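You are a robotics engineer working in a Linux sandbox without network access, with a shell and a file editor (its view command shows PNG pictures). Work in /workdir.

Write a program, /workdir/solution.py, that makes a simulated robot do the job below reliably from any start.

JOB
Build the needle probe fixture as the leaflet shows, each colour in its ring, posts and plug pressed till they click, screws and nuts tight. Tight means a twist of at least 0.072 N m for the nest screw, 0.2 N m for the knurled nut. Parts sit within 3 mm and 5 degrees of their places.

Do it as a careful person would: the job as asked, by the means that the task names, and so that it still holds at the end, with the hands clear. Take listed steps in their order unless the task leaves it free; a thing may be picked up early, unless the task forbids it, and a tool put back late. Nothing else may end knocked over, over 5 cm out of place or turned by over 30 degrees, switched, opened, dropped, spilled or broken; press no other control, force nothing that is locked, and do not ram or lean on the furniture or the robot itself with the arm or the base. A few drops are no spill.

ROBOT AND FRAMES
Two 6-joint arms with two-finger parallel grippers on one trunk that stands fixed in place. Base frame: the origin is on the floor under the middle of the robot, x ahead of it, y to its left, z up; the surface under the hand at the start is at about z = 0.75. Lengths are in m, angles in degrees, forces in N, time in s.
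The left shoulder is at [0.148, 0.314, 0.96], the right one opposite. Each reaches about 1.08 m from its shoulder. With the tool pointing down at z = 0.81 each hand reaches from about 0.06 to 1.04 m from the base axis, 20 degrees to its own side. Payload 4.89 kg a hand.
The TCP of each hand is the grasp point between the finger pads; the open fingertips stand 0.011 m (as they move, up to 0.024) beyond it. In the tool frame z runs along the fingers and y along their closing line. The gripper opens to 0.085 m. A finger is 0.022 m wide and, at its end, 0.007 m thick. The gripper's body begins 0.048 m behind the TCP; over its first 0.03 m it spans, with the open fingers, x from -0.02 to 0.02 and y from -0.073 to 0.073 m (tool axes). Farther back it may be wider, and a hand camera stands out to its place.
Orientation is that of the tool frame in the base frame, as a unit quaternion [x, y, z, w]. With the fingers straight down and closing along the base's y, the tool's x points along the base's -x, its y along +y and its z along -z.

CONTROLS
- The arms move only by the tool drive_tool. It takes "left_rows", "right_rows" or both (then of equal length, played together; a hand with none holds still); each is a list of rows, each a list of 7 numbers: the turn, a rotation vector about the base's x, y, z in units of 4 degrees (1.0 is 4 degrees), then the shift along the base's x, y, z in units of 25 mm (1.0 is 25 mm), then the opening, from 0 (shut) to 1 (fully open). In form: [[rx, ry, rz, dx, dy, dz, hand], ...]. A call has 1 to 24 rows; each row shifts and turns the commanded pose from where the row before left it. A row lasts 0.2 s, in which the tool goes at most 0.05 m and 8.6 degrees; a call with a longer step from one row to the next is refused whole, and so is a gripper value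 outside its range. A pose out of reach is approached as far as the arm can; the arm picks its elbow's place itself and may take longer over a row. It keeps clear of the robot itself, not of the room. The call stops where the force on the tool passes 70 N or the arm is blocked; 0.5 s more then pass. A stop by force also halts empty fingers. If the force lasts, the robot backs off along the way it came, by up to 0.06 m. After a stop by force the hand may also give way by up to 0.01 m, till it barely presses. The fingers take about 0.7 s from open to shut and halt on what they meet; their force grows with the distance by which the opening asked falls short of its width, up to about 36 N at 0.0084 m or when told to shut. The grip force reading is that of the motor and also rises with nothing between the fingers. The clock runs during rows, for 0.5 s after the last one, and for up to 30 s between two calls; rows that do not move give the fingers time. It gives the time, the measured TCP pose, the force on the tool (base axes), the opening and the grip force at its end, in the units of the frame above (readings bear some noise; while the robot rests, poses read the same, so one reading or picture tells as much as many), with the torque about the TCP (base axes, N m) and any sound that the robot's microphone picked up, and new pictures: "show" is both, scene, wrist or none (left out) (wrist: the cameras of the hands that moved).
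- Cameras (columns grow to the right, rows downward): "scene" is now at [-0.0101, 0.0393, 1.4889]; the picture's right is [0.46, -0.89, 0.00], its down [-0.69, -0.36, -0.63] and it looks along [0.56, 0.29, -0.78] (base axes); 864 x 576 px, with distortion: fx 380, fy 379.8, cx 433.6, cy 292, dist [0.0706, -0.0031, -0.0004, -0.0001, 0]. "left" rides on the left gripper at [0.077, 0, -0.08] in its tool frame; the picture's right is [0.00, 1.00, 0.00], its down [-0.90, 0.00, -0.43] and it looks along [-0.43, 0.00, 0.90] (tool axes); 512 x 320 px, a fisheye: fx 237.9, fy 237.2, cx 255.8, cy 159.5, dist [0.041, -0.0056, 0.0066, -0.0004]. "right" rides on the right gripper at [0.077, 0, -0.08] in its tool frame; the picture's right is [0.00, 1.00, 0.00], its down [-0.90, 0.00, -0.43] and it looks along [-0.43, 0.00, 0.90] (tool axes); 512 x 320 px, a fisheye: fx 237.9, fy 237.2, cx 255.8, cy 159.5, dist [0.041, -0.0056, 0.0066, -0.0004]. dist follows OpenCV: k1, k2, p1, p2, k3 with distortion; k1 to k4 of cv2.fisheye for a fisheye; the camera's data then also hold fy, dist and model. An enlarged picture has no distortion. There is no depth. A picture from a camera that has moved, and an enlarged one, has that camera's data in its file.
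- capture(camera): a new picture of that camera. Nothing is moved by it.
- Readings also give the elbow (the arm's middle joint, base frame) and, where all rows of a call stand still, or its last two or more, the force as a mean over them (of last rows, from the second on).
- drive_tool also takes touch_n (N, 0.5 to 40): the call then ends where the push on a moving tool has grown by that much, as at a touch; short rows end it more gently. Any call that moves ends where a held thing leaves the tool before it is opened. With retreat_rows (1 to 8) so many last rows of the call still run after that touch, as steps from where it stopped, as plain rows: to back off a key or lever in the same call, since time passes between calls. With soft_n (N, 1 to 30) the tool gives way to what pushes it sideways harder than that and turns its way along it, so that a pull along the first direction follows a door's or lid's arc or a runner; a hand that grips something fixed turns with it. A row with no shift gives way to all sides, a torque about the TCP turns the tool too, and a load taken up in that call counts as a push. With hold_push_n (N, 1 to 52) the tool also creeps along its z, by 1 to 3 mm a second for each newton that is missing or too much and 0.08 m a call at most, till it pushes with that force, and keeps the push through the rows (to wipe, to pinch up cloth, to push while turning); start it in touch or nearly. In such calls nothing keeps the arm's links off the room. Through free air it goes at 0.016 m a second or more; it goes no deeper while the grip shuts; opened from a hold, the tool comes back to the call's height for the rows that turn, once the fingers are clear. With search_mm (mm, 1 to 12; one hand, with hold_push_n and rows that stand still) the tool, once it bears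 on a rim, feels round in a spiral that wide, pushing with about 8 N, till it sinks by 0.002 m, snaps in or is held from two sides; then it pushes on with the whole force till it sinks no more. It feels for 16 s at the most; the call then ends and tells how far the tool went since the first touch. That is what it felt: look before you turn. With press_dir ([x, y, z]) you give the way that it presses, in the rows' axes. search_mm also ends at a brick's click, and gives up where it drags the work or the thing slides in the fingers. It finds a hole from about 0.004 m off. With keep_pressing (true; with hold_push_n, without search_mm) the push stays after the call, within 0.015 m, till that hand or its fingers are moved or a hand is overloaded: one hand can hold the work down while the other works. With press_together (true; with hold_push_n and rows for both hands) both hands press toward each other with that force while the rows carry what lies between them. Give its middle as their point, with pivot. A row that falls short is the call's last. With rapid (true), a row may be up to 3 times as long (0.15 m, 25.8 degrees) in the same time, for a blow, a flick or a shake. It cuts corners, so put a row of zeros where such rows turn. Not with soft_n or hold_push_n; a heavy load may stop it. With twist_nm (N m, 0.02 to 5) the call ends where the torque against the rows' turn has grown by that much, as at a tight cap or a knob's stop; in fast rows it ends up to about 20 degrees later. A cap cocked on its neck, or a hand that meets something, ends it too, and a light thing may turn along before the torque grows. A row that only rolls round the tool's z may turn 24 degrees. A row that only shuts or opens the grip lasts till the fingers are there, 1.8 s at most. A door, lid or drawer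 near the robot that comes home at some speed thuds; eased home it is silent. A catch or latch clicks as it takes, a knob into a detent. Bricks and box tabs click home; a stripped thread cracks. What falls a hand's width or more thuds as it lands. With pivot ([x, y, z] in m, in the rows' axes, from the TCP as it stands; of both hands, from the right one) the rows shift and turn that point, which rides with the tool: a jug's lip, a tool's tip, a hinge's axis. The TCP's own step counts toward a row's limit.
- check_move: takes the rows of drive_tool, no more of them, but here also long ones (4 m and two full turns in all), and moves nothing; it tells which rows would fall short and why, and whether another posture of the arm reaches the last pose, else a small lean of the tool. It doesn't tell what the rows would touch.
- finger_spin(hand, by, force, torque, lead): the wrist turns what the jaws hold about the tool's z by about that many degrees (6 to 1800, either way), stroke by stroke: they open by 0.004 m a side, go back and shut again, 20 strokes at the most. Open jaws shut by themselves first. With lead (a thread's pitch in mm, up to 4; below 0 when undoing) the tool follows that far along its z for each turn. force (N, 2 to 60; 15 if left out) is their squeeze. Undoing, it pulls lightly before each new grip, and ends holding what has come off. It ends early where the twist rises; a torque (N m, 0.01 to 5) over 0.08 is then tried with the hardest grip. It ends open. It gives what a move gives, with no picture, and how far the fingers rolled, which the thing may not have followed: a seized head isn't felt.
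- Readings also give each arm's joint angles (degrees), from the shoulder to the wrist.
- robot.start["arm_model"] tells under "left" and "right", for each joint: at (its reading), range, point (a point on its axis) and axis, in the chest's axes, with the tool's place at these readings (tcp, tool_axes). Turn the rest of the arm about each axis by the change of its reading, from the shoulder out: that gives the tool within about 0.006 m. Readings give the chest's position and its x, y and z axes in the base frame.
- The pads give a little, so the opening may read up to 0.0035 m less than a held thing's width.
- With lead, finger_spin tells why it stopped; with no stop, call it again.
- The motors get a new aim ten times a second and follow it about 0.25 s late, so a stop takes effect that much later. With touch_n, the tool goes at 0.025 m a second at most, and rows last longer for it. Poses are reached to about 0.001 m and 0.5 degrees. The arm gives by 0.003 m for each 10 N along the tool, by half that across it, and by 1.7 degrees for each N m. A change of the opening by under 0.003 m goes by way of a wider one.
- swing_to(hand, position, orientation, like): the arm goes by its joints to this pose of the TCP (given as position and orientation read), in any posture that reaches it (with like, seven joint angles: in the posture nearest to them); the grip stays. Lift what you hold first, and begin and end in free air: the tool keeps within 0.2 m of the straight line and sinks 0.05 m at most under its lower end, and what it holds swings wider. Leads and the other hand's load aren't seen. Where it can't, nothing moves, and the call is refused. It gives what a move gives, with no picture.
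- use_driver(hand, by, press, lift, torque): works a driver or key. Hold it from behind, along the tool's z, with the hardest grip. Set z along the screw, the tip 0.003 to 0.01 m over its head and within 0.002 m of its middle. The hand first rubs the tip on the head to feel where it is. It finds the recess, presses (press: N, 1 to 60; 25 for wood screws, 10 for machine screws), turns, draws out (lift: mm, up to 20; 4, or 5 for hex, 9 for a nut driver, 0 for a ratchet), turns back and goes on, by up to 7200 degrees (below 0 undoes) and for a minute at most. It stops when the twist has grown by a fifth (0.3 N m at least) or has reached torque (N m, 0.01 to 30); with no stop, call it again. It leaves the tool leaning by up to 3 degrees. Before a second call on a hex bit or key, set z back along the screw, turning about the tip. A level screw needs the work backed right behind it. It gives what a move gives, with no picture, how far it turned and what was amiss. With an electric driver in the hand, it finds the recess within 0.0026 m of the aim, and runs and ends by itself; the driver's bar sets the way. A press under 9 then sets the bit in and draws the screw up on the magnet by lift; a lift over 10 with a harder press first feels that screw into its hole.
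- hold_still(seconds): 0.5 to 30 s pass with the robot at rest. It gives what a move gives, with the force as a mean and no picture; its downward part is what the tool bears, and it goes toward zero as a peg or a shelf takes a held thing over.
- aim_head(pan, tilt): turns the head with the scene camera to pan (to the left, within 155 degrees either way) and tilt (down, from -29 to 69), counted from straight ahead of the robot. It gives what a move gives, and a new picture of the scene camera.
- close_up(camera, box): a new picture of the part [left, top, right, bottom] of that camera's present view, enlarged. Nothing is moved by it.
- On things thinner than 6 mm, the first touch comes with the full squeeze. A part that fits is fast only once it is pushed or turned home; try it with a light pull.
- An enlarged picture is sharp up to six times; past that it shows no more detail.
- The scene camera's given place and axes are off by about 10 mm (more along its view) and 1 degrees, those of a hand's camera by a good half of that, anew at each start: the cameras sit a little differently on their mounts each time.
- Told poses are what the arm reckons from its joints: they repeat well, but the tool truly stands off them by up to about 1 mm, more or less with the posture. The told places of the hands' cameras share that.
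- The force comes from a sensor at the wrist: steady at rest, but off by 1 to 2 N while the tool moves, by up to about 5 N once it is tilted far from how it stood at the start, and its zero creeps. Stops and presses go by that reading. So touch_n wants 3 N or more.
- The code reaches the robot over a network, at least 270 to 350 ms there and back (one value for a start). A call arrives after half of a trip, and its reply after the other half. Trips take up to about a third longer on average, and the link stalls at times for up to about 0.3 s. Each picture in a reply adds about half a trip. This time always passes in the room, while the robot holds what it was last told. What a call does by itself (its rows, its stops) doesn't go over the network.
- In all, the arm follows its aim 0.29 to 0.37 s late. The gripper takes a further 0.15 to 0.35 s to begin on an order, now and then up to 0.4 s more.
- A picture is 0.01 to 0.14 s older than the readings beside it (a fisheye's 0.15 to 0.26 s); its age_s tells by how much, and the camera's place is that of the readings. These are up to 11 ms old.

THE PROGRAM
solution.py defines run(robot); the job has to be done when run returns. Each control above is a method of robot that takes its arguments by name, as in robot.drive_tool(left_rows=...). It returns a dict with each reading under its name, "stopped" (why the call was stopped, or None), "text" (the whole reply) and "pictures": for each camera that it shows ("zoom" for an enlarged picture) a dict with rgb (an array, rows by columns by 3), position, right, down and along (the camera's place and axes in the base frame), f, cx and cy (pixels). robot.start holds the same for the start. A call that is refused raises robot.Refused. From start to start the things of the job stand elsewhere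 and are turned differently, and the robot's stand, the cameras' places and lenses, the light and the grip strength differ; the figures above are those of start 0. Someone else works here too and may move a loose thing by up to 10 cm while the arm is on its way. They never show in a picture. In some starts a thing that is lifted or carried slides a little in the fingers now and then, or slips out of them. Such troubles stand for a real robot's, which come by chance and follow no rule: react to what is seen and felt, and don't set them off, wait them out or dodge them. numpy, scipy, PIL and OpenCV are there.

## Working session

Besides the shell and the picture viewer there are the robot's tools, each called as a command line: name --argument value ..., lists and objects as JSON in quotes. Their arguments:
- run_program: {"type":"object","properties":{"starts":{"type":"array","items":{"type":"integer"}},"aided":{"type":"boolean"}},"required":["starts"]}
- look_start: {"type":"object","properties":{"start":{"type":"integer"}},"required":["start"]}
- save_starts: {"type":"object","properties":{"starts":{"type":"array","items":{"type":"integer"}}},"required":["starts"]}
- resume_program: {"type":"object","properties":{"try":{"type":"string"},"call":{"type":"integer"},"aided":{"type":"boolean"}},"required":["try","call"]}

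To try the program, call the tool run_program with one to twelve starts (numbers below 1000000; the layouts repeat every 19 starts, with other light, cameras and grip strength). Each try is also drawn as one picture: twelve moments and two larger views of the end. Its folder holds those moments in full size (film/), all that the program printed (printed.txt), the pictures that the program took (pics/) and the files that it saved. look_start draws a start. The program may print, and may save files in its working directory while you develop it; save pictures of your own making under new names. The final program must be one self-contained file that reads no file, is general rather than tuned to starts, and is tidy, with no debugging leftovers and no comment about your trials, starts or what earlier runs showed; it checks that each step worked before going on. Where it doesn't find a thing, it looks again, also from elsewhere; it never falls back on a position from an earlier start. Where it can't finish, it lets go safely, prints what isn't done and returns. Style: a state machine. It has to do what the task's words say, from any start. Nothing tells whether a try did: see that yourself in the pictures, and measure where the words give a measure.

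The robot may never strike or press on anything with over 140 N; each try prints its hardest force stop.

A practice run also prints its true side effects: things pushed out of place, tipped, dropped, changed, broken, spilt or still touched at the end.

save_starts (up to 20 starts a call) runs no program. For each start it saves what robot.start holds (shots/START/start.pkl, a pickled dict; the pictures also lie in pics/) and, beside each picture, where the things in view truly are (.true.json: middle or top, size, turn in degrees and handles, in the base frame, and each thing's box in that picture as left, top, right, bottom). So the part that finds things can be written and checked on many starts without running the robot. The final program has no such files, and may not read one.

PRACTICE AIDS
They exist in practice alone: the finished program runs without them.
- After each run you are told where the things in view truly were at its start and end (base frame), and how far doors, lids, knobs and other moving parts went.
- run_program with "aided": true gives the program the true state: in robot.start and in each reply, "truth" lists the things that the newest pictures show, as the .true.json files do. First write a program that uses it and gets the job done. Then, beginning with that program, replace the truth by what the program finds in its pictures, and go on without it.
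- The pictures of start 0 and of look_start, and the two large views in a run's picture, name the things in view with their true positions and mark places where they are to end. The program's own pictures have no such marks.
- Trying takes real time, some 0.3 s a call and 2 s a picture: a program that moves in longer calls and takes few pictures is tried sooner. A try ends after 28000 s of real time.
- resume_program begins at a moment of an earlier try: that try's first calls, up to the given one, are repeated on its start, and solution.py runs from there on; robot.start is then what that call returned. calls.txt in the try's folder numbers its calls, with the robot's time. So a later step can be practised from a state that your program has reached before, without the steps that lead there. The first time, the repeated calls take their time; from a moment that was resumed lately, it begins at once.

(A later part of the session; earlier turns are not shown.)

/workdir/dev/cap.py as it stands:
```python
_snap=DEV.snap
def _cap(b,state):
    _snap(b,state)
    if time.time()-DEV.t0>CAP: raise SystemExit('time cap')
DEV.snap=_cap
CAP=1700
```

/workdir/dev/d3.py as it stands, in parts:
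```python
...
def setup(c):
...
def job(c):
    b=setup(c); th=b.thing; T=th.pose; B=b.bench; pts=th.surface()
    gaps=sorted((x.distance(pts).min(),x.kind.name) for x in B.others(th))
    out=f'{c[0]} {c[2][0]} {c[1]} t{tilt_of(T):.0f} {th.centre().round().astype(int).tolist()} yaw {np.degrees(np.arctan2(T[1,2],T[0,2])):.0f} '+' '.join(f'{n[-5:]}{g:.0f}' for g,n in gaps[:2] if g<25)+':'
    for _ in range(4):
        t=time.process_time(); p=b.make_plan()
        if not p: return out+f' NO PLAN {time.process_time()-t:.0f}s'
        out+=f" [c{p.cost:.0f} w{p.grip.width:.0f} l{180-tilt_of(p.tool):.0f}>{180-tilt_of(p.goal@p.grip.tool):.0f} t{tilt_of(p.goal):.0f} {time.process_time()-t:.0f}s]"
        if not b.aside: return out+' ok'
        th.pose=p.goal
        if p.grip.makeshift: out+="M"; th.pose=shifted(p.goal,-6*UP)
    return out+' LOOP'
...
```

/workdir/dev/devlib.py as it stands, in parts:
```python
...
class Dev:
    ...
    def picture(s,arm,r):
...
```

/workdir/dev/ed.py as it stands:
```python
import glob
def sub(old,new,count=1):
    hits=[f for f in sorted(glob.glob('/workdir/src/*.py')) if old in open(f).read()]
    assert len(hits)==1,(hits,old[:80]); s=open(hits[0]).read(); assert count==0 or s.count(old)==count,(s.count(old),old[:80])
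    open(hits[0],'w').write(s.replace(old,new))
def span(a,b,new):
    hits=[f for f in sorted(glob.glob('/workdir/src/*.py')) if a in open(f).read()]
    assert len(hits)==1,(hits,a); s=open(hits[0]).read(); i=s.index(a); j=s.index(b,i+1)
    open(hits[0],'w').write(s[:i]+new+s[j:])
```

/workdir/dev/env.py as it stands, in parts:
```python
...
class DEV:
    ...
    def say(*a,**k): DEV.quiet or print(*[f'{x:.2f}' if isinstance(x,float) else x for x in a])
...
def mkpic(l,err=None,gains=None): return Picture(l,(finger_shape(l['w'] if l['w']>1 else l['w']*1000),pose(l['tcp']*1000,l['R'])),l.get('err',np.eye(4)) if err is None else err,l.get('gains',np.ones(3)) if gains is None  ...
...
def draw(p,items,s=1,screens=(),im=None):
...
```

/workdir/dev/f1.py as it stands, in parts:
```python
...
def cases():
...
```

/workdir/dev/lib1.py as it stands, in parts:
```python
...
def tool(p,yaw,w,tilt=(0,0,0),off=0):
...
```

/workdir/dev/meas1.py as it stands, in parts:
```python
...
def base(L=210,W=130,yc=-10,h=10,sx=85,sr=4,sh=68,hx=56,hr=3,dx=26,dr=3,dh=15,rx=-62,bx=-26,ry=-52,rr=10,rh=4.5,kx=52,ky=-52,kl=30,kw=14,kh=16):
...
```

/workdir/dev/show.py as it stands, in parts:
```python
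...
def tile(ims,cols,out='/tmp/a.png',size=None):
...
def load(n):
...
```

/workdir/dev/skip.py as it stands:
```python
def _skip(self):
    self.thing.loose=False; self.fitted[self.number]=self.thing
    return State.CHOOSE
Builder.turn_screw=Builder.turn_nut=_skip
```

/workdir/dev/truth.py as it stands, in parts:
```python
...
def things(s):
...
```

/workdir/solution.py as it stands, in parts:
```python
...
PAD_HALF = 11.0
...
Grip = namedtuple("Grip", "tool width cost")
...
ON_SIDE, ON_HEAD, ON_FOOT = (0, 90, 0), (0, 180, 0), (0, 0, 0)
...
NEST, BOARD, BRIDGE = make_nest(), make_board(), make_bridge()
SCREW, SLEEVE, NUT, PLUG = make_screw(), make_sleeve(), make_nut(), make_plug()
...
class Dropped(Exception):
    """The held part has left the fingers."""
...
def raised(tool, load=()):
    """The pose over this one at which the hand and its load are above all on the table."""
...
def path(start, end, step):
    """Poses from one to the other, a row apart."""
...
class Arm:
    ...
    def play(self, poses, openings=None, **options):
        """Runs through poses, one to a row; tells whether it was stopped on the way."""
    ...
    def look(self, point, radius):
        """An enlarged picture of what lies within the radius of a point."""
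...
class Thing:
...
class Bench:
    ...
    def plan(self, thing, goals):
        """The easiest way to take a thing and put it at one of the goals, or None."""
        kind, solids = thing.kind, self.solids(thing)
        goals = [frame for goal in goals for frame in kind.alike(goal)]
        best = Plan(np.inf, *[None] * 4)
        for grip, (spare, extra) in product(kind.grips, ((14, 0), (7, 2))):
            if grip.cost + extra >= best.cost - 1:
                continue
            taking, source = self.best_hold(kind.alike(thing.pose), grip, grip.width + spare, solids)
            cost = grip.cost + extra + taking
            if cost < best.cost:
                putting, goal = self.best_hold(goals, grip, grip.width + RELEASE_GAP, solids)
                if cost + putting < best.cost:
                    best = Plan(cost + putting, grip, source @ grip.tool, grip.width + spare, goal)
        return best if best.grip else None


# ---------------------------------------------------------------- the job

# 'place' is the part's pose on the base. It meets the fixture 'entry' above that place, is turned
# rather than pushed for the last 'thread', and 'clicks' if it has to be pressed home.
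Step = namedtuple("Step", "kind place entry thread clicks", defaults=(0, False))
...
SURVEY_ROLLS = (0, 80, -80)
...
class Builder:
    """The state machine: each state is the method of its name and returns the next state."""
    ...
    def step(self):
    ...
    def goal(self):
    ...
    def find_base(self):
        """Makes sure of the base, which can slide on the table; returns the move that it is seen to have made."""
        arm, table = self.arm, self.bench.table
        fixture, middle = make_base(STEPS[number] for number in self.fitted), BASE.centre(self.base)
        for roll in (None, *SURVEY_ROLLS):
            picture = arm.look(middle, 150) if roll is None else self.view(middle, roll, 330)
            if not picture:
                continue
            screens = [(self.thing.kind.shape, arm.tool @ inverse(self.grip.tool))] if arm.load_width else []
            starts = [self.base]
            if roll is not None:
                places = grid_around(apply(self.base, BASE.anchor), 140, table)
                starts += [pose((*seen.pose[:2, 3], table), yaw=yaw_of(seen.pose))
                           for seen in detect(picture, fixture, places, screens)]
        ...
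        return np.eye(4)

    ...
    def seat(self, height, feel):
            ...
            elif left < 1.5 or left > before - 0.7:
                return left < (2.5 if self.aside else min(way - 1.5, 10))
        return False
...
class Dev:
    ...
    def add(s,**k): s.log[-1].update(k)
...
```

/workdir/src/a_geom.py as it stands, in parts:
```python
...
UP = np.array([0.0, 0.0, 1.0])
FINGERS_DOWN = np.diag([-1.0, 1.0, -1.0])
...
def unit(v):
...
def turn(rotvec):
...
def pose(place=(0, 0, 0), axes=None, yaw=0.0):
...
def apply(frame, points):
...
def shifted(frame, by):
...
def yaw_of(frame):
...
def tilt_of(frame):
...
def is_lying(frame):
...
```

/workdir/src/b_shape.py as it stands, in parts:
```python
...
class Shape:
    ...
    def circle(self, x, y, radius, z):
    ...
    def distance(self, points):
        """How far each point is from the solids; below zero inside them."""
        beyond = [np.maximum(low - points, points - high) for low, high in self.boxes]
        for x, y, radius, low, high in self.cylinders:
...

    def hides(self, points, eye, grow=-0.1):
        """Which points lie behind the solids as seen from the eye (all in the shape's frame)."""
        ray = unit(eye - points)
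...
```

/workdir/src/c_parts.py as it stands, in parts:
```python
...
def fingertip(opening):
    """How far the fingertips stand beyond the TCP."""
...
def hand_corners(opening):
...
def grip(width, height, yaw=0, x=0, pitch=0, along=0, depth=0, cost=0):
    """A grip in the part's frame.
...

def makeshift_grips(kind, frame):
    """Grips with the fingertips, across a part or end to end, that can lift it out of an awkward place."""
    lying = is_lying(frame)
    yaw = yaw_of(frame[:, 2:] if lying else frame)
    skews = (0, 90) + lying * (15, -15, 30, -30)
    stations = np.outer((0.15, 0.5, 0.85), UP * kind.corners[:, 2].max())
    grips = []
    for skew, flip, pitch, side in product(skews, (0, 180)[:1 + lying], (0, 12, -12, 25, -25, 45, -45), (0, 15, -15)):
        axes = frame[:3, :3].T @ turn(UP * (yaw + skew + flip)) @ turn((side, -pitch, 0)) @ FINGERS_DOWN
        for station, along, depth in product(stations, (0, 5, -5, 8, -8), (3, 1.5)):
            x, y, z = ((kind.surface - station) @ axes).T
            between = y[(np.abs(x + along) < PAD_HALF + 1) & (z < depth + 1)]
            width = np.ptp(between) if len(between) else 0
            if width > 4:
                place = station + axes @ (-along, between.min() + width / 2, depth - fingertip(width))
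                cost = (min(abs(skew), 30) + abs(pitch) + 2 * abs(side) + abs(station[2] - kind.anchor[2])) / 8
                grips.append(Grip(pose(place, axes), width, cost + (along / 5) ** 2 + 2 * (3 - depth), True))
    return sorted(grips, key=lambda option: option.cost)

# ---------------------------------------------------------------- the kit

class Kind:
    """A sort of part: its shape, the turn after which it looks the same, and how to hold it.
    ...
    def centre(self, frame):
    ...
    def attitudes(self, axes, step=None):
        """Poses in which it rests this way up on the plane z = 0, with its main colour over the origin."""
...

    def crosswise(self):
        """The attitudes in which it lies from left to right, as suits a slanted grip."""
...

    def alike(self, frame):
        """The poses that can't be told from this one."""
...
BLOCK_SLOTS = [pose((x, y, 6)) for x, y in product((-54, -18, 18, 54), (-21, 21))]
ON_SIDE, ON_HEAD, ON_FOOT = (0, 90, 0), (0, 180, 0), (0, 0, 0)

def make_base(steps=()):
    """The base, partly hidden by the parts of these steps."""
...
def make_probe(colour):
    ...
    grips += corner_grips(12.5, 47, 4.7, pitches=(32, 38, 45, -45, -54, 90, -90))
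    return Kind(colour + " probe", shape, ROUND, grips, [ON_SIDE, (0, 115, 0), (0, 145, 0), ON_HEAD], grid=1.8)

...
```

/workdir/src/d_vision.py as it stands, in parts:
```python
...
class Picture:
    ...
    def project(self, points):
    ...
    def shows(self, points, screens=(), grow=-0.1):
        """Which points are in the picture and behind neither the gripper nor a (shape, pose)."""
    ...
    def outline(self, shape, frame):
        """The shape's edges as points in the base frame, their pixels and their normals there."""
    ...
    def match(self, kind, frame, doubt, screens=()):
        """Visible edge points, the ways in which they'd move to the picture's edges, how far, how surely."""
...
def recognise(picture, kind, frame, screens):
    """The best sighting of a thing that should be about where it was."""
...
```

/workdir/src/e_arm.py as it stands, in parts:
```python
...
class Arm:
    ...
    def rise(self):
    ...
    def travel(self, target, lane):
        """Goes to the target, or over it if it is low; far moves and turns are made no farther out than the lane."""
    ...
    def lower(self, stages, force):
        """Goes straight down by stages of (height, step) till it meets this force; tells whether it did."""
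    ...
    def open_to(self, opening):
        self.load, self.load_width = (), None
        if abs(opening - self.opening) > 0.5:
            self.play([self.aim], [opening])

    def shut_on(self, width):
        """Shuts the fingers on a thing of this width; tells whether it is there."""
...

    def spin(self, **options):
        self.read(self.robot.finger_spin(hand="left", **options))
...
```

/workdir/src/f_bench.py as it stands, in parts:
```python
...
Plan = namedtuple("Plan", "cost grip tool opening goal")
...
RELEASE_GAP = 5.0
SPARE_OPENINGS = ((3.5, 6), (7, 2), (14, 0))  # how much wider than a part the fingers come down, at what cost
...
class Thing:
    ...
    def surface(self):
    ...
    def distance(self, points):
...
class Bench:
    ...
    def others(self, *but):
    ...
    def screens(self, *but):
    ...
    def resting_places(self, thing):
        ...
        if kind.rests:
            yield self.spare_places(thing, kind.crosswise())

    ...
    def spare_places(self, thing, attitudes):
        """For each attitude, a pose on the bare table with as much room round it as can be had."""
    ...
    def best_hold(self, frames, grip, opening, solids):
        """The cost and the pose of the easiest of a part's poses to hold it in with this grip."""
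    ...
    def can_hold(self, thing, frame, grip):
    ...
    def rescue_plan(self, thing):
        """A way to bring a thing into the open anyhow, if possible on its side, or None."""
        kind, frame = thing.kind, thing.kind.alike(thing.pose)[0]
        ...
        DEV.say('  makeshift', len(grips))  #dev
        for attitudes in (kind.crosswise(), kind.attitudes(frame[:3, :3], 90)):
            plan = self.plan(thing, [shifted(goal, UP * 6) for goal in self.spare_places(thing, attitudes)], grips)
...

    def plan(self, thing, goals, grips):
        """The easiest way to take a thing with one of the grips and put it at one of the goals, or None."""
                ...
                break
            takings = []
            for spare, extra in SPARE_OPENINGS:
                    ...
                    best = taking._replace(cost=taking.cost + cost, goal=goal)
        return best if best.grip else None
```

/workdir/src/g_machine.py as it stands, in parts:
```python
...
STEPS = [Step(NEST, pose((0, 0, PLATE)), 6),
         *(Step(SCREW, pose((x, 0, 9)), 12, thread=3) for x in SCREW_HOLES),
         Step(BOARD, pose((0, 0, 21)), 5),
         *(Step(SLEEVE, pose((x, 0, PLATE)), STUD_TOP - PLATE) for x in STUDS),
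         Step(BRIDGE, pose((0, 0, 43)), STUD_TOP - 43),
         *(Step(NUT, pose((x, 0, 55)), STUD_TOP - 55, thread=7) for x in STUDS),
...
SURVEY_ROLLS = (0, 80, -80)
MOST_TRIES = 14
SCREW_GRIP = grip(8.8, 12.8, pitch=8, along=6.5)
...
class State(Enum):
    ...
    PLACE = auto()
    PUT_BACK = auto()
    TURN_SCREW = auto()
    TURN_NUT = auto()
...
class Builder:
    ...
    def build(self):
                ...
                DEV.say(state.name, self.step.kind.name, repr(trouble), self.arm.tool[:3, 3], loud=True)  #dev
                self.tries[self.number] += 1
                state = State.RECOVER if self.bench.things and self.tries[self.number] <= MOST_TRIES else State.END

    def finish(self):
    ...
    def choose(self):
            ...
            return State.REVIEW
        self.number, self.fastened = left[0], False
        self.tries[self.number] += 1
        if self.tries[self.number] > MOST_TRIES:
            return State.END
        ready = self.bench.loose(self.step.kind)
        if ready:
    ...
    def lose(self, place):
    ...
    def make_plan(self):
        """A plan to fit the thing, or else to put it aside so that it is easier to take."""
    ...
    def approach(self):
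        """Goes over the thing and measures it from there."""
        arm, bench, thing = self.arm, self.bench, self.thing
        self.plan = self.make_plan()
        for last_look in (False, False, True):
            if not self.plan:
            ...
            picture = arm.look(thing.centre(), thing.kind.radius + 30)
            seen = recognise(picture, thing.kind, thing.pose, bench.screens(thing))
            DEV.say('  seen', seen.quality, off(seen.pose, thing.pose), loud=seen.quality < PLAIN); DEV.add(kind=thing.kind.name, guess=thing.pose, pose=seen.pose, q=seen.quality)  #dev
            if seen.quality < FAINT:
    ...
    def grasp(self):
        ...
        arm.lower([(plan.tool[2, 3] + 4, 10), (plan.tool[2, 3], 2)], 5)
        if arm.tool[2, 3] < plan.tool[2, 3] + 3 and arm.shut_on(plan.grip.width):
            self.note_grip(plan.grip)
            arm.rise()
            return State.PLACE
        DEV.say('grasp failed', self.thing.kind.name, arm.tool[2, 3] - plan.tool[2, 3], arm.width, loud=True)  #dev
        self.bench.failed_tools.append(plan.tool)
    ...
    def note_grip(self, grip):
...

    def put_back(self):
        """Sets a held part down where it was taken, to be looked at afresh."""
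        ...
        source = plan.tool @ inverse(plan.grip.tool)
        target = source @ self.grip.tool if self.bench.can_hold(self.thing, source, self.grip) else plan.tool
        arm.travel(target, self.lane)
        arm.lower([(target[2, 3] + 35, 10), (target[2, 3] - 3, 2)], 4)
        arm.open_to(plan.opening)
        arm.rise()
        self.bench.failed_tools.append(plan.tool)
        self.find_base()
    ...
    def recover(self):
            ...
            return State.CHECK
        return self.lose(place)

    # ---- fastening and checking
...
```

```bash
cd /workdir/dev; grep -n "rescue_plan\|SPARE_OPENINGS\|hand_corners" ../src/*.py | cut -c1-120; timeout 550 python3 d3.py
```

```text
../src/c_parts.py:30:def hand_corners(opening):
../src/e_arm.py:34:    lowest = apply(tool, np.vstack([hand_corners(12), *load]))[:, 2].min()
../src/f_bench.py:9:SPARE_OPENINGS = ((3.5, 6), (7, 2), (14, 0))  # how much wider than a part the fingers come down, at
../src/f_bench.py:263:        if gap < 0.3 or apply(tool, hand_corners(opening))[:, 2].min() < self.table + 0.6:
../src/f_bench.py:289:    def rescue_plan(self, thing):
../src/f_bench.py:293:        corners = np.vstack([apply(frame @ grip.tool, hand_corners(round(grip.width + 3))) for gri
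../src/f_bench.py:314:            for spare, extra in SPARE_OPENINGS:
../src/g_machine.py:251:        return None if thing.kind.flat else bench.rescue_plan(thing)
22_86 17 screw t79 [753, 128, 754] yaw 101 rack10: [c6 w17 l0>1 t78 9s]M [c19 w9 l60>18 t0 1s] ok
22_86 24 screw t180 [597, 276, 755] yaw -40 base9: [c3 w9 l1>1 t180 199s]M [c19 w5 l45>57 t78 49s]M [c19 w9 l60>18 t0 1s] ok
22_86 51 nut t0 [711, 164, 770] yaw 0 rack0: [c2 w24 l0>0 t0 0s] ok
22_86 58 black probe t90 [643, 307, 769] yaw -85 base-0 nest2: [c33 w39 l15>15 t90 7s]M [c20 w12 l58>32 t0 2s] ok
22_86 87 yellow probe t92 [625, 201, 795] yaw 73 block0 probe4: [c6 w54 l0>2 t90 6s]M [c19 w12 l58>32 t0 2s] ok
22_86 98 white probe t98 [649, 296, 779] yaw -75 nest0 board5: [c22 w20 l15>23 t90 16s]M [c20 w12 l58>32 t0 2s] ok
22_86 105 plug t0 [539, 72, 765] yaw 0 : [c2 w32 l0>0 t0 0s] ok
22_86 109 black post t92 [808, 439, 757] yaw 36 : [c3 w14 l0>2 t90 5s]M [c22 w14 l54>36 t0 1s] ok
22_86 113 red post t92 [634, 234, 757] yaw -147 base-1 block4: NO PLAN 4s
22_129 18 screw t0 [523, 174, 761] yaw -74 : [c9 w9 l15>15 t0 0s] ok
22_129 48 nut t0 [477, -82, 759] yaw 0 : [c0 w24 l0>0 t0 0s] ok
22_129 63 red probe t90 [657, 227, 756] yaw 9 block1 base11: NO PLAN 7s
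22_129 70 yellow probe t89 [765, 271, 756] yaw -75 base19: [c32 w12 l57>32 t0 2s] ok
22_129 99 plug t91 [408, 112, 757] yaw 109 : [c21 w32 l37>36 t90 0s] [c19 w32 l54>36 t0 0s] ok
22_129 103 black post t92 [731, 48, 757] yaw -151 rack10: [c33 w14 l38>54 t0 0s] [c1 w14 l0>0 t0 0s] ok
22_129 107 red post t93 [585, 301, 757] yaw -91 base16: [c4 w30 l0>3 t90 6s]M [c21 w14 l54>36 t0 1s] ok
22_149 17 screw t78 [660, 179, 792] yaw 30 block-1 probe6: [c10 w17 l0>0 t78 9s]M [c19 w9 l60>18 t0 1s] ok
22_149 24 screw t79 [704, 107, 764] yaw 103 rack-1: [c27 w9 l1>0 t78 0s] [c20 w9 l45>45 t78 1s] [c19 w9 l60>18 t0 1s] ok
22_149 54 nut t3 [510, 130, 760] yaw -136 : [c0 w24 l3>0 t0 0s] ok
22_149 58 black probe t91 [692, 219, 756] yaw 11 block1 rack5: NO PLAN 8s
22_149 69 red probe t90 [686, 312, 811] yaw 57 ridge0 base16: [c29 w12 l45>45 t0 1s] ok
22_149 76 yellow probe t89 [711, 203, 766] yaw -6 rack-1 block3: [c32 w12 l1>0 t90 0s] [c19 w12 l58>32 t0 2s] ok
22_149 105 plug t90 [792, 119, 757] yaw 124 : [c21 w32 l45>45 t0 0s] [c1 w32 l0>0 t0 0s] ok
22_149 109 black post t0 [635, 534, 769] yaw 0 : [c1 w14 l0>0 t0 0s] ok
22_149 113 red post t0 [764, 303, 769] yaw 0 base22: [c1 w14 l0>0 t0 0s] ok
22_169 21 screw t78 [801, 378, 754] yaw 5 base5: [c2 w9 l0>0 t78 8s]M [c19 w9 l60>18 t0 1s] ok
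22_169 28 screw t0 [746, -23, 761] yaw 0 : [c9 w9 l15>15 t0 1s] ok
22_169 55 nut t0 [582, 140, 759] yaw 0 : [c0 w24 l0>0 t0 0s] ok
22_169 62 black probe t91 [680, 226, 756] yaw 177 block10 base13: [c8 w54 l0>1 t90 7s]M [c19 w12 l58>32 t0 1s] ok
22_169 73 red probe t89 [747, 168, 756] yaw 90 rack0 block24: [c9 w54 l0>1 t90 7s]M [c19 w12 l58>32 t0 2s] ok
22_169 80 yellow probe t90 [782, 239, 756] yaw -2 base-0 leeve18: [c10 w15 l0>0 t90 7s]M [c19 w12 l58>32 t0 2s] ok
22_169 102 white probe t90 [586, 387, 756] yaw -108 : [c23 w12 l52>38 t0 2s] ok
22_169 109 plug t0 [516, 225, 765] yaw 0 : [c1 w32 l0>0 t0 0s] ok
22_169 113 black post t92 [793, 214, 758] yaw 143 rack1 base20: [c7 w15 l0>2 t90 7s]M [c21 w14 l54>36 t0 2s] ok
22_169 117 red post t0 [875, 356, 769] yaw 0 : [c1 w14 l0>0 t0 0s] ok
```

```bash
cd /workdir/dev; cat > p4.py <<'E'
from d3 import *
ims=[]
for key in ('22_86 113','22_129 63','22_149 58'):
    c=[c for c in cases() if f'{c[0]} {c[2][0]}'==key][0]; b=setup(c); th=b.thing; k=th.kind; F=k.alike(th.pose)[0]; B=b.bench
    near=[o for o in B.others(th) if o.distance(th.surface()).min()<70]; yaw=yaw_of(F[:,2:]); rng=np.random.default_rng(0); H=k.corners[:,2].max()
    lo=np.array([-180,-45,-25,0,-9,1.2]); hi=np.array([180,45,25,H,9,3])
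    def ev(X):
        C=[];ok=[]
        for sk,pi,si,st,al,de in X:
            ax=F[:3,:3].T@turn(UP*(yaw+sk))@turn((si,-pi,0))@FINGERS_DOWN; x,y,z=((k.surface-UP*st)@ax).T; bt=y[(abs(x+al)<12)&(z<de+1)]; w=np.ptp(bt) if len(bt) else 0
            s=abs((sk+90)%180-90); ok.append(w>4 and (s<32 or s>78)); C.append(apply(F@pose(UP*st+ax@(-al,(bt.min() if len(bt) else 0)+w/2,de-fingertip(w)),ax),hand_corners(round(w+3))))
        C=np.vstack(C); r=C[:,2]-B.table
        for o in near: r=np.minimum(r,o.distance(C))
        return np.where(ok,r.reshape(len(X),-1).min(1),-99)
    X=rng.uniform(lo,hi,(8000,6))
    for s in (.05,.03,.02,.01,.01):
        r=ev(X); X=X[np.argsort(-r)[:40]]; best=X[0],r.max(); X=np.clip(np.vstack([X,np.repeat(X,60,0)+rng.normal(0,s,(2400,6))*(hi-lo)*(.3,1,1,1,2,3)]),lo,hi)
    print(key,best); L=load(c[0]); ims.append(draw(mkpic(L[(c[3] or c[2])[0]]),[(k,F)]))
tile(ims,3,size=400)
E
python3 p4.py; grep -h -o '"name": "[^"]*"' ../shots/0/pics/*scene*.true.json | sort | uniq -c; grep -il "block" ../runs/022_start86/*.txt
```

```text
22_86 113 (array([-148.7 ,    0.24,   20.57,    1.49,   -6.78,    1.22]), np.float64(0.7504401388463293))
22_129 63 (array([80.76, -4.81,  4.03, 51.14,  3.23,  1.53]), np.float64(2.7867812703025834))
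22_149 58 (array([-99.74,  -1.38,  -1.26,  53.78,  -5.92,   1.2 ]), np.float64(5.038232595733234))
      1 "name": "black needle probe"
      1 "name": "board nest"
      2 "name": "green needle probe"
      2 "name": "knurled nut"
      1 "name": "probe bridge"
      1 "name": "red binding post"
      2 "name": "red needle probe"
      2 "name": "spacer sleeve"
      1 "name": "target board"
      1 "name": "white needle probe"
      2 "name": "yellow needle probe"
../runs/022_start86/trace.txt
```

View /tmp/a.png

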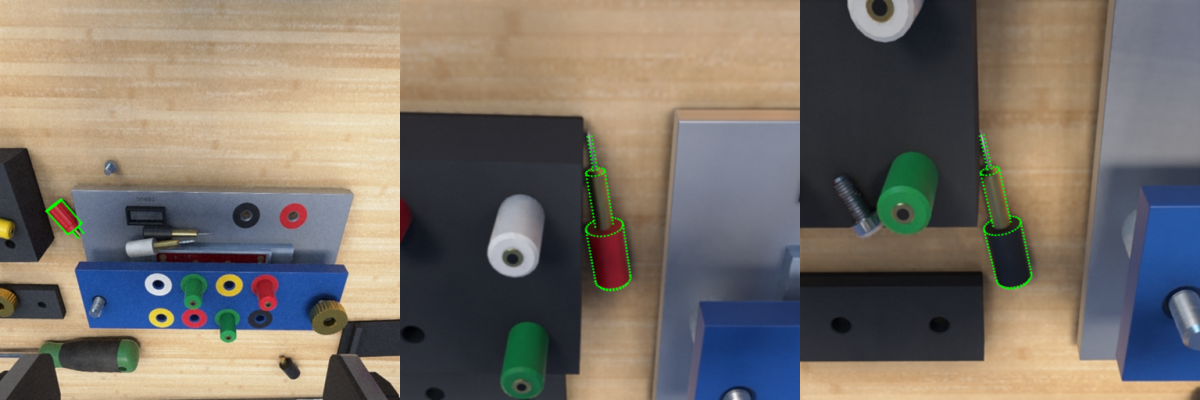

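```bash
cd /workdir/dev; cat > e1.py <<'E'
from ed import *
span('''def makeshift_grips(''','''

# ---------------------------------------------------------------- the kit''','''def makeshift_grips(kind, frame):
    """A scatter of grips with the fingertips, across a part or end to end, to lift it out of an awkward place."""
    yaw, length = yaw_of(frame[:, 2:] if is_lying(frame) else frame), kind.corners[:, 2].max()
    grips = []
    for quarter, sample in enumerate(np.random.default_rng(0).uniform(-1, 1, (20000, 6))):
        skew, pitch, side = sample[:3] ** 3 * (14 if quarter % 2 else 32, 50, 22)
        along, depth, height = 9 * sample[3], 3 - 1.5 * sample[4] ** 2, length / 2 + (length / 2 - 1) * sample[5]
        axes = frame[:3, :3].T @ turn(UP * (yaw + 90 * quarter + skew)) @ turn((side, -pitch, 0)) @ FINGERS_DOWN
        x, y, z = ((kind.surface - UP * height) @ axes).T
        between = np.append(y[(np.abs(x + along) < PAD_HALF + 1) & (z < depth + 1)], 0)
        width = np.ptp(between)
        if width > 4:
            place = UP * height + axes @ (-along, between.min() + width / 2, depth - fingertip(width))
            cost = (abs(skew) + abs(pitch) + 2 * abs(side) + abs(height - kind.anchor[2])) / 8
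            grips.append(Grip(pose(place, axes), width, cost + (along / 5) ** 2 + 2 * (3 - depth), True))
    return grips
''')
span('''        beyond = [np.maximum(low - points''','''
    def hides''','''        rows = np.ascontiguousarray(points.T)
        beyond = [np.maximum(low[:, None] - rows, rows - high[:, None]) for low, high in self.boxes]
        for x, y, radius, low, high in self.cylinders:
            beyond.append(np.array([np.sqrt((rows[0] - x) ** 2 + (rows[1] - y) ** 2) - radius,
                                    np.maximum(low - rows[2], rows[2] - high)]))
        return np.min([np.linalg.norm(np.maximum(gaps, 0), axis=0) + np.minimum(gaps.max(0), 0)
                       for gaps in beyond], axis=0)
''')
span('''        corners = np.vstack([apply(frame @ grip.tool''','''        for attitudes in (kind.crosswise()''','''        corners = np.array([apply(frame @ grip.tool, hand_corners(round(grip.width + 3))) for grip in grips])
        free = corners[..., 2].min(1) > self.table + 0.6
        for other in self.others(thing):
            free[free] = (other.distance(corners[free].reshape(-1, 3)) > 0.3).reshape(-1, corners.shape[1]).all(1)
        grips = sorted(list(compress(grips, free))[:600], key=lambda grip: grip.cost)
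        DEV.say('  makeshift', free.sum())  #dev
''')
span('''            takings = []''','''        return best if best.grip''','''            putting, goal = self.best_hold(goals, grip, grip.width + RELEASE_GAP, solids)
            taking = 0
            for spare, extra in SPARE_OPENINGS:
                if grip.cost + putting + taking >= best.cost:
                    break
                taking, source = self.best_hold(sources, grip, grip.width + spare, solids)
                cost = grip.cost + putting + taking + extra
                if cost < best.cost:
                    best = Plan(cost, grip, source @ grip.tool, grip.width + spare, goal)
''')
sub('hand_corners(opening))[:, 2]','hand_corners(round(opening)))[:, 2]')
E
python3 e1.py; timeout 550 python3 d3.py | grep "M\|PLAN\|LOOP"
```

```text
22_86 17 screw t79 [753, 128, 754] yaw 101 rack10: [c2 w17 l1>2 t78 4s]M [c19 w9 l60>18 t0 1s] ok
22_86 24 screw t180 [597, 276, 755] yaw -40 base9: [c2 w5 l1>1 t180 8s]M [c1 w9 l2>2 t180 9s]M [c1 w9 l2>2 t180 8s]M [c1 w9 l2>2 t180 8s]M LOOP
22_86 58 black probe t90 [643, 307, 769] yaw -85 base-0 nest2: [c14 w54 l4>4 t90 8s]M [c20 w12 l58>32 t0 1s] ok
22_86 87 yellow probe t92 [625, 201, 795] yaw 73 block0 probe4: [c4 w54 l1>3 t90 11s]M [c19 w12 l58>32 t0 1s] ok
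22_86 98 white probe t98 [649, 296, 779] yaw -75 nest0 board5: [c13 w45 l11>16 t90 17s]M [c20 w12 l58>32 t0 1s] ok
22_86 109 black post t92 [808, 439, 757] yaw 36 : [c3 w14 l0>2 t90 7s]M [c22 w14 l54>36 t0 1s] ok
22_86 113 red post t92 [634, 234, 757] yaw -147 base-1 block4: NO PLAN 4s
22_129 63 red probe t90 [657, 227, 756] yaw 9 block1 base11: [c7 w54 l0>0 t90 6s]M [c19 w12 l58>32 t0 1s] ok
22_129 107 red post t93 [585, 301, 757] yaw -91 base16: [c2 w30 l2>4 t90 7s]M [c21 w14 l54>36 t0 1s] ok
22_149 17 screw t78 [660, 179, 792] yaw 30 block-1 probe6: [c6 w17 l0>0 t78 10s]M [c19 w9 l60>18 t0 1s] ok
22_149 58 black probe t91 [692, 219, 756] yaw 11 block1 rack5: [c7 w54 l1>1 t90 5s]M [c19 w12 l58>32 t0 1s] ok
22_169 21 screw t78 [801, 378, 754] yaw 5 base5: [c2 w9 l1>1 t78 3s]M [c19 w9 l60>18 t0 1s] ok
22_169 62 black probe t91 [680, 226, 756] yaw 177 block10 base13: [c4 w54 l0>1 t90 5s]M [c22 w12 l52>38 t0 1s] ok
22_169 73 red probe t89 [747, 168, 756] yaw 90 rack0 block24: [c4 w54 l0>1 t90 5s]M [c19 w12 l58>32 t0 1s] ok
22_169 80 yellow probe t90 [782, 239, 756] yaw -2 base-0 leeve18: [c6 w54 l1>1 t90 5s]M [c22 w12 l52>38 t0 1s] ok
22_169 113 black post t92 [793, 214, 758] yaw 143 rack1 base20: [c7 w31 l1>3 t90 8s]M [c21 w14 l54>36 t0 1s] ok
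```

```bash
cd /workdir/dev; cat > e1.py <<'E'
from ed import *
span('''    def crosswise(self''','''    def alike(self''','''    def crosswise(self, axes):
        """The attitudes in which it is this way up and points to the left or right, as suits a slanted grip."""
        return self.attitudes(turn(UP * (90 - yaw_of(axes[:, 2:]))) @ axes, 180)

''')
sub('yield self.spare_places(thing, kind.crosswise())','yield self.spare_places(thing, kind.crosswise(kind.rests[0]))')
span('''        for attitudes in (kind.crosswise()''','''    def plan(self''','''        attitudes = kind.crosswise(frame[:3, :3] if tilt_of(frame) < 150 else turn(TOPPLING))
        return self.plan(thing, [shifted(goal, UP * 6) for goal in self.spare_places(thing, attitudes)], grips)

''')
sub('''"""A way to bring a thing into the open anyhow, if possible on its side, or None."""''','''"""A way to bring a thing into the open anyhow, and to tip it over if it stands on its head; or None."""''')
sub('''ON_SIDE, ON_HEAD, ON_FOOT = (0, 90, 0), (0, 180, 0), (0, 0, 0)''','''ON_FOOT, ON_SIDE, TOPPLING, ON_HEAD = (0, 0, 0), (0, 90, 0), (0, 120, 0), (0, 180, 0)''')
sub('[ON_SIDE, (0, 115, 0), (0, 145, 0), ON_HEAD]','[ON_SIDE, TOPPLING, (0, 148, 0), ON_HEAD]')
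sub('''    def spin(self''','''    def pinch(self):
        """Shuts the fingers by steps till they squeeze something lightly; tells whether they do."""
        while self.opening > 0 and self.width < self.opening + 1.3:
            self.open_to(max(self.opening - 3.1, 0))
        return self.width > 3.5

    def spin(self''')
sub('''        if abs(opening - self.opening) > 0.5:
''','''        if opening != self.opening:
''')
sub('''        if arm.tool[2, 3] < plan.tool[2, 3] + 3 and arm.shut_on(plan.grip.width):
            self.note_grip(plan.grip)
            arm.rise()
            return State.PLACE
''','''        if arm.tool[2, 3] < plan.tool[2, 3] + 3 and (arm.pinch() if plan.grip.makeshift else arm.shut_on(plan.grip.width)):
            self.note_grip(plan.grip)
            arm.rise()
            return State.LAY_DOWN if plan.grip.makeshift else State.PLACE
''')
sub('''    PUT_BACK = auto()
''','''    LAY_DOWN = auto()
    PUT_BACK = auto()
''')
sub('''    def put_back(self):''','''    def set_down(self, target):
        arm = self.arm
        arm.travel(target, self.lane)
        arm.lower([(target[2, 3] + 35, 10), (target[2, 3] - 10, 2)], 4)
        arm.open_to(self.plan.opening)
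        arm.rise()

    def lay_down(self):
        """Sets a part that is held anyhow down in the open, to be looked at afresh."""
        self.set_down(self.plan.goal @ self.grip.tool)
        self.bench.trails[self.thing.kind].append(self.thing.centre())
        return self.lose(self.thing.kind.centre(self.plan.goal))

    def put_back(self):''')
sub('''        target = source @ self.grip.tool if self.bench.can_hold(self.thing, source, self.grip) else plan.tool
        arm.travel(target, self.lane)
        arm.lower([(target[2, 3] + 35, 10), (target[2, 3] - 3, 2)], 4)
        arm.open_to(plan.opening)
        arm.rise()
''','''        self.set_down(source @ self.grip.tool if self.bench.can_hold(self.thing, source, self.grip) else plan.tool)
''')
sub('''        return self.lose(place)
''','''        behind = (self.thing.centre() - place) * (1, 1, 0)
        return self.lose(place + unit(behind) * min(np.linalg.norm(behind), 75))
''')
sub('''        self.number, self.fastened = left[0], False
        self.tries[self.number] += 1
        if self.tries[self.number] > MOST_TRIES:
            return State.END
''','''        self.number, self.fastened = left[0], False
        if self.tries[self.number] >= MOST_TRIES:
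            return State.END
''')
sub('''        self.plan = self.make_plan()
        for last_look''','''        self.tries[self.number] += 1
        self.plan = self.make_plan()
        for last_look''')
sub('MOST_TRIES = 14','MOST_TRIES = 20')
sub('''            seen = recognise(picture, thing.kind, thing.pose, bench.screens(thing))
''','''            if picture.shows(apply(thing.pose, thing.kind.shape.spots), bench.screens(thing)).mean() < 0.6:
                return State.GRASP
            seen = recognise(picture, thing.kind, thing.pose, bench.screens(thing))
''')
sub('''"""Goes over the thing and measures it from there."""''','''"""Goes over the thing and measures it, if it can be seen from there."""''')
E
python3 e1.py; timeout 550 python3 d3.py screw plug; grep -n -B3 -A12 "seat board 3.65" ../runs/022_start129/trace.txt | cut -c1-170; grep -h -B1 "  base" ../runs/022_start1[24]9/trace.txt | grep -A1 "bridge" | grep -v '^--'
```

```text
22_86 17 screw t79 [753, 128, 754] yaw 101 rack10: [c2 w17 l1>1 t79 4s]M [c19 w9 l61>18 t0 1s] ok
22_86 24 screw t180 [597, 276, 755] yaw -40 base9: [c7 w5 l1>60 t120 13s]M [c25 w9 l42>0 t78 1s] [c19 w9 l60>18 t0 1s] ok
22_86 105 plug t0 [539, 72, 765] yaw 0 : [c2 w32 l0>0 t0 0s] ok
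22_129 18 screw t0 [523, 174, 761] yaw -74 : [c9 w9 l15>15 t0 0s] ok
22_129 99 plug t91 [408, 112, 757] yaw 109 : [c21 w32 l37>36 t90 1s] [c19 w32 l54>36 t0 0s] ok
22_149 17 screw t78 [660, 179, 792] yaw 30 block-1 probe6: [c6 w17 l0>0 t78 8s]M [c19 w9 l60>18 t0 0s] ok
22_149 24 screw t79 [704, 107, 764] yaw 103 rack-1: [c27 w9 l1>0 t78 1s] [c20 w9 l45>45 t78 1s] [c19 w9 l60>18 t0 1s] ok
22_149 105 plug t90 [792, 119, 757] yaw 124 : [c21 w32 l45>45 t0 0s] [c1 w32 l0>0 t0 0s] ok
22_169 21 screw t78 [801, 378, 754] yaw 5 base5: [c2 w9 l1>1 t78 2s]M [c19 w9 l60>18 t0 0s] ok
22_169 28 screw t0 [746, -23, 761] yaw 0 : [c9 w9 l15>15 t0 0s] ok
22_169 109 plug t0 [516, 225, 765] yaw 0 : [c1 w32 l0>0 t0 0s] ok
140-236   base 0.76 [-0.1  0.1  0.   0.   0.  -0.2]
141-240      . [680.3 349.6 870.2] y-90 l0 w14.7 g39.3 F[0.0, -0.2, 0.0] M[0.04, 0.0, 0.02] 
142-244      . [679.8 349.5 802.8] y-90 l0 w14.7 g38.8 F[0.0, 0.2, -0.3] M[0.04, 0.0, 0.0] stopped in row 13 : TOUCH; cmd now lies on the row's line, as far along as the 
143:244   seat board 3.65
144-247      . [679.9 349.9 799.4] y-90 l0 w14.7 g38.7 F[-0.5, 0.1, 1.1] M[-0.06, -0.03, 0.0] stopped in row 7 : TOUCH; cmd now lies on the row's line, as far along as th
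145-247   seat board 0.25
146-248      . [680.  349.9 799.5] y-90 l0 w19.6 g0.2 F[0.4, 0.2, -0.1] M[-0.02, 0.06, 0.01] 
147-250      . [679.2 349.7 865.9] y-90 l0 w19.6 g0.0 F[-0.3, 0.2, -0.8] M[-0.02, -0.05, -0.02] 
148-250 CHECK 3 board
149-252      . [679.3 349.7 865.8] y-90 l0 w85.1 g0.1 F[0.0, 0.0, -0.4] M[0.0, 0.0, -0.02] 
150-252    pic 27 CHECK board
151-252   check board 0.79 [ 0.8  0.3  1.5 -0.  -0.3 -0.2]
152-252   fitted board True 1.50
153-252 CHOOSE 3 board
154-252 APPROACH 4 sleeve
155-252   plan 0.41 aside False tool [484.5 350.9 788.5] -0.00 [ 0. -0.  0.] goal -0.16 [ 0. -0.  0.]
347    pic 38 PLACE bridge
347   base 0.55 [0.8 0.3 0.  0.  0.  0.3]
354    pic 39 PLACE bridge
354   base 0.25 [0.4 0.3 0.  0.  0.  0.1]
358    pic 40 PLACE bridge
358   base 0.00 [0. 0. 0. 0. 0. 0.]
366    pic 41 PLACE bridge
366   base 0.00 [0. 0. 0. 0. 0. 0.]
384    pic 44 PLACE bridge
384   base 0.50 [ 0.7  0.5  0.   0.   0.  -0.3]
391    pic 45 PLACE bridge
391   base 0.38 [ 0.9 -5.2  0.   0.   0.  -4.3]
396    pic 46 PLACE bridge
396   base 0.08 [154.1  21.7   0.    0.    0.   56.7]
405    pic 47 PLACE bridge
405   base 0.08 [-173.7  -79.     0.    -0.    -0.  -116.6]
```

```bash
cd /workdir/dev; cat > p5.py <<'E'
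from env import *
ims=[]
for r,i in (('22_129',38),('22_149',44),('22_86',None)):
    L=load(r); i=i or [j for j,l in enumerate(L) if l['tag']=='PLACE bridge' and l.get('kind')=='base'][0]; l=L[i]; p=mkpic(l); fx=make_base(STEPS[:6]); sc=[(BRIDGE.shape,L[i-1]['pose'])]
    w,_,_,sure=p.match(fx,l['pose'],.3,sc); im=p.rgb.copy()
    for u,s in zip(p.project(w),sure): cv2.circle(im,u.round().astype(int).tolist(),2,(int(255*(1-s)),int(255*s),0),-1)
    print(len(sure),len(p.outline(fx.shape,l['pose'])[0]),sure.mean(),l['q']); ims.append(im)
tile(ims,3,size=400)
E
python3 p5.py; grep -h -B1 "  base" ../runs/0{18,19,20,21,22}_*/trace.txt | grep -A1 "bridge" | grep " base" | awk '{printf $3" "}'
```

```text
42 261 0.8574477615583821 0.5519203982444758
43 275 0.7968611371546471 0.49840042032945203
79 275 0.7487499775603007 0.7487499775603007
0.81 0.77 0.00 0.36 0.00 0.00 0.00 0.34 0.00 0.00 0.00 0.00 0.00 0.01 0.87 0.82 0.50 0.38 0.12 0.09 0.55 0.25 0.00 0.00 0.50 0.38 0.08 0.08 0.71 0.75 
```

View /tmp/a.png

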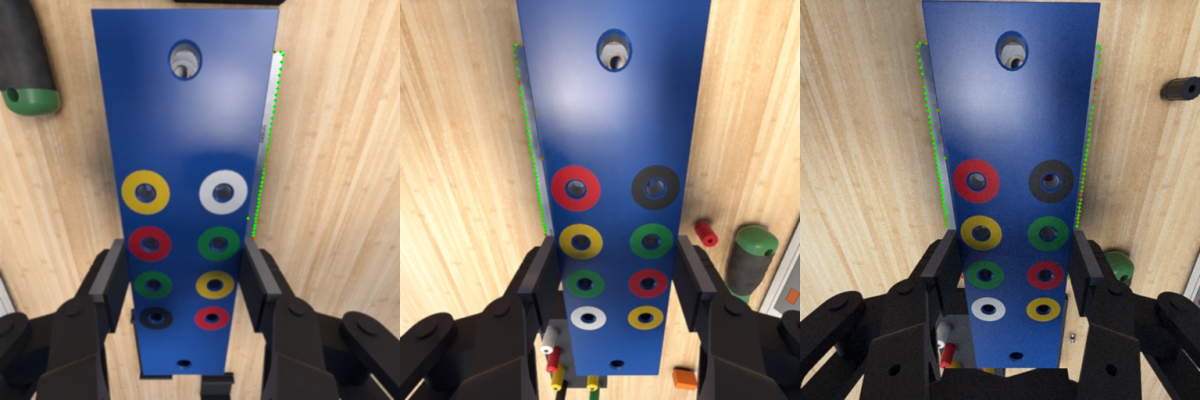

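```bash
cd /workdir/dev; cat > e1.py <<'E'
from ed import *
sub('''        for roll in (None, *SURVEY_ROLLS):
            picture = arm.look(middle, 150)''','''        blinded = arm.load_width and self.thing.kind.flat
        for roll in (None,) if blinded else (None, *SURVEY_ROLLS):
            picture = arm.look(middle, 150)''')
sub('min(way - 1.5, 10))','min(0.6 * way, 10))')
E
python3 e1.py; cat > drop.py <<'E'
# practice only: lets go of parts on the way, to exercise the recovery
_place=Builder.place
def _drop_place(b,done=set()):
    h=int(b.robot.start['left_position'][0]*1e4)+int(b.robot.start['pictures']['scene']['f']*100)
    if b.number not in done and not b.aside and DROPS(b.number,h):
        done.add(b.number); rng=np.random.default_rng(h+b.number); arm=b.arm
        P=[arm.aim]*2+path(arm.aim,raised(b.plan.goal@b.grip.tool,arm.load),30); n=int(rng.uniform(0,1)*max(len(P)-4,1))
        P=(P+[P[-1]]*3)[:n+7]; w=arm.width+4; arm.load,arm.load_width=(),None
        arm.play(P,[0]*n+[w]*(len(P)-n)); raise Dropped('mine')
    return _place(b)
Builder.place=_drop_place
_build=Builder.build
def _go_on(b):
    while True:
        _build(b)
        if b.number in b.fitted or not b.bench.things or b.step.kind in (NEST,BRIDGE,SLEEVE): break
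        DEV.say('GAVE UP',b.number,b.step.kind.name,loud=True); b.put_back()
        b.fitted[b.number]=t=Thing(SCREW,b.base@pose((0,0,-30))); t.loose=False; b.bench.things.append(t); DEV.first=State.CHOOSE
Builder.build=_go_on
MOST_TRIES=9
DROPS=lambda n,h: n in (2,5,8,9,11,14,17,18) or n==(0,3,6)[h%3]
E
echo CAP=2000 >> cap.py; sed -i '/^CAP=1700/d' cap.py; python3 build.py skip.py drop.py cap.py; python3 -m pyflakes ../solution.py 2>/dev/null | head; timeout 400 python3 v2.py 18_3 11_13; timeout 300 python3 f1.py near screw 'black probe' | cut -c1-120
```

```text
1973 lines
18_3 p0.75 r0.76 g0.74 b0.44 y0.74 y0.74 r0.74 r0.71 g0.72 w0.76; bridge 0.80; nest 0.89 (margin 0.55 q0.36); board 0.81; plug 0.69; nut 0.73 0.72 (margin 0.53 q0.28); red post 0.83; black post 0.83 (margin 0.44 q0.44); sleeve 0.82 0.78 (margin 0.46 q0.38); screw 0.60 0.55 (margin 0.14 q0.42) 46s
11_13 p0.73 r0.81 g0.72 b0.50 y0.72 y0.75 r0.76 r0.70 g0.65 w0.77; bridge 0.86; nest 0.77; board 0.77; plug 0.68; nut 0.74 0.72 (margin 0.50 q0.34); red post 0.81; black post 0.80 (margin 0.44 q0.41); sleeve 0.81 0.78 (margin 0.49 q0.34); screw 0.61 0.57 (margin 0.19 q0.48) 44s
22_86 17 screw n3 tilt 78 22s: q0.55 r0.69 e1.2 t79 | q0.32 r0.46 e7.3 t171 | q0.23 r0.37 e5.7 t178 | q0.19 r0.35 e51.7 
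22_86 24 screw n3 tilt 180 21s: q0.60 r0.80 e0.8 t180 | q0.20 r0.40 e3.7 t17 | q0.19 r0.39 e3.1 t17 | q0.26 r0.35 e41.1 
22_86 58 black probe n3 tilt 90 35s: q0.53 r0.59 e0.7 t90 | q0.31 r0.37 e9.6 t115 | q0.29 r0.35 e30.4 t91 | q0.24 r0.30 
22_129 18 screw n3 tilt 0 9s: q0.61 r0.81 e1.0 t0 | q0.20 r0.40 e5.5 t170 | q0.15 r0.35 e5.1 t169 | q0.10 r0.30 e3.9 t77
22_149 17 screw n3 tilt 78 20s: q0.38 r0.42 e0.4 t78 | q0.23 r0.27 e6.4 t164 | q0.17 r0.20 e1.5 t81 | q0.11 r0.11 e26.3 
22_149 24 screw n3 tilt 78 20s: q0.50 r0.61 e0.9 t79 | q0.26 r0.37 e10.7 t88 | q0.24 r0.37 e6.9 t169 | q0.22 r0.31 e5.1 
22_149 58 black probe n3 tilt 90 37s: q0.55 r0.65 e0.4 t91 | q0.30 r0.38 e7.3 t109 | q0.17 r0.29 e80.4 t148 | q0.19 r0.2
22_169 21 screw n3 tilt 78 20s: q0.41 r0.57 e0.7 t78 | q0.26 r0.30 e25.8 t85 | q0.13 r0.26 e4.9 t0 | q0.23 r0.26 e29.6 t
22_169 28 screw n3 tilt 0 15s: q0.67 r0.87 e0.4 t0 | q0.26 r0.46 e2.1 t176 | q0.19 r0.39 e3.3 t168 | q0.17 r0.37 e5.4 t1
22_169 62 black probe n3 tilt 90 34s: q0.59 r0.71 e0.6 t91 | q0.19 r0.30 e28.4 t174 | q0.13 r0.27 e64.1 t152 | q0.15 r0.
```

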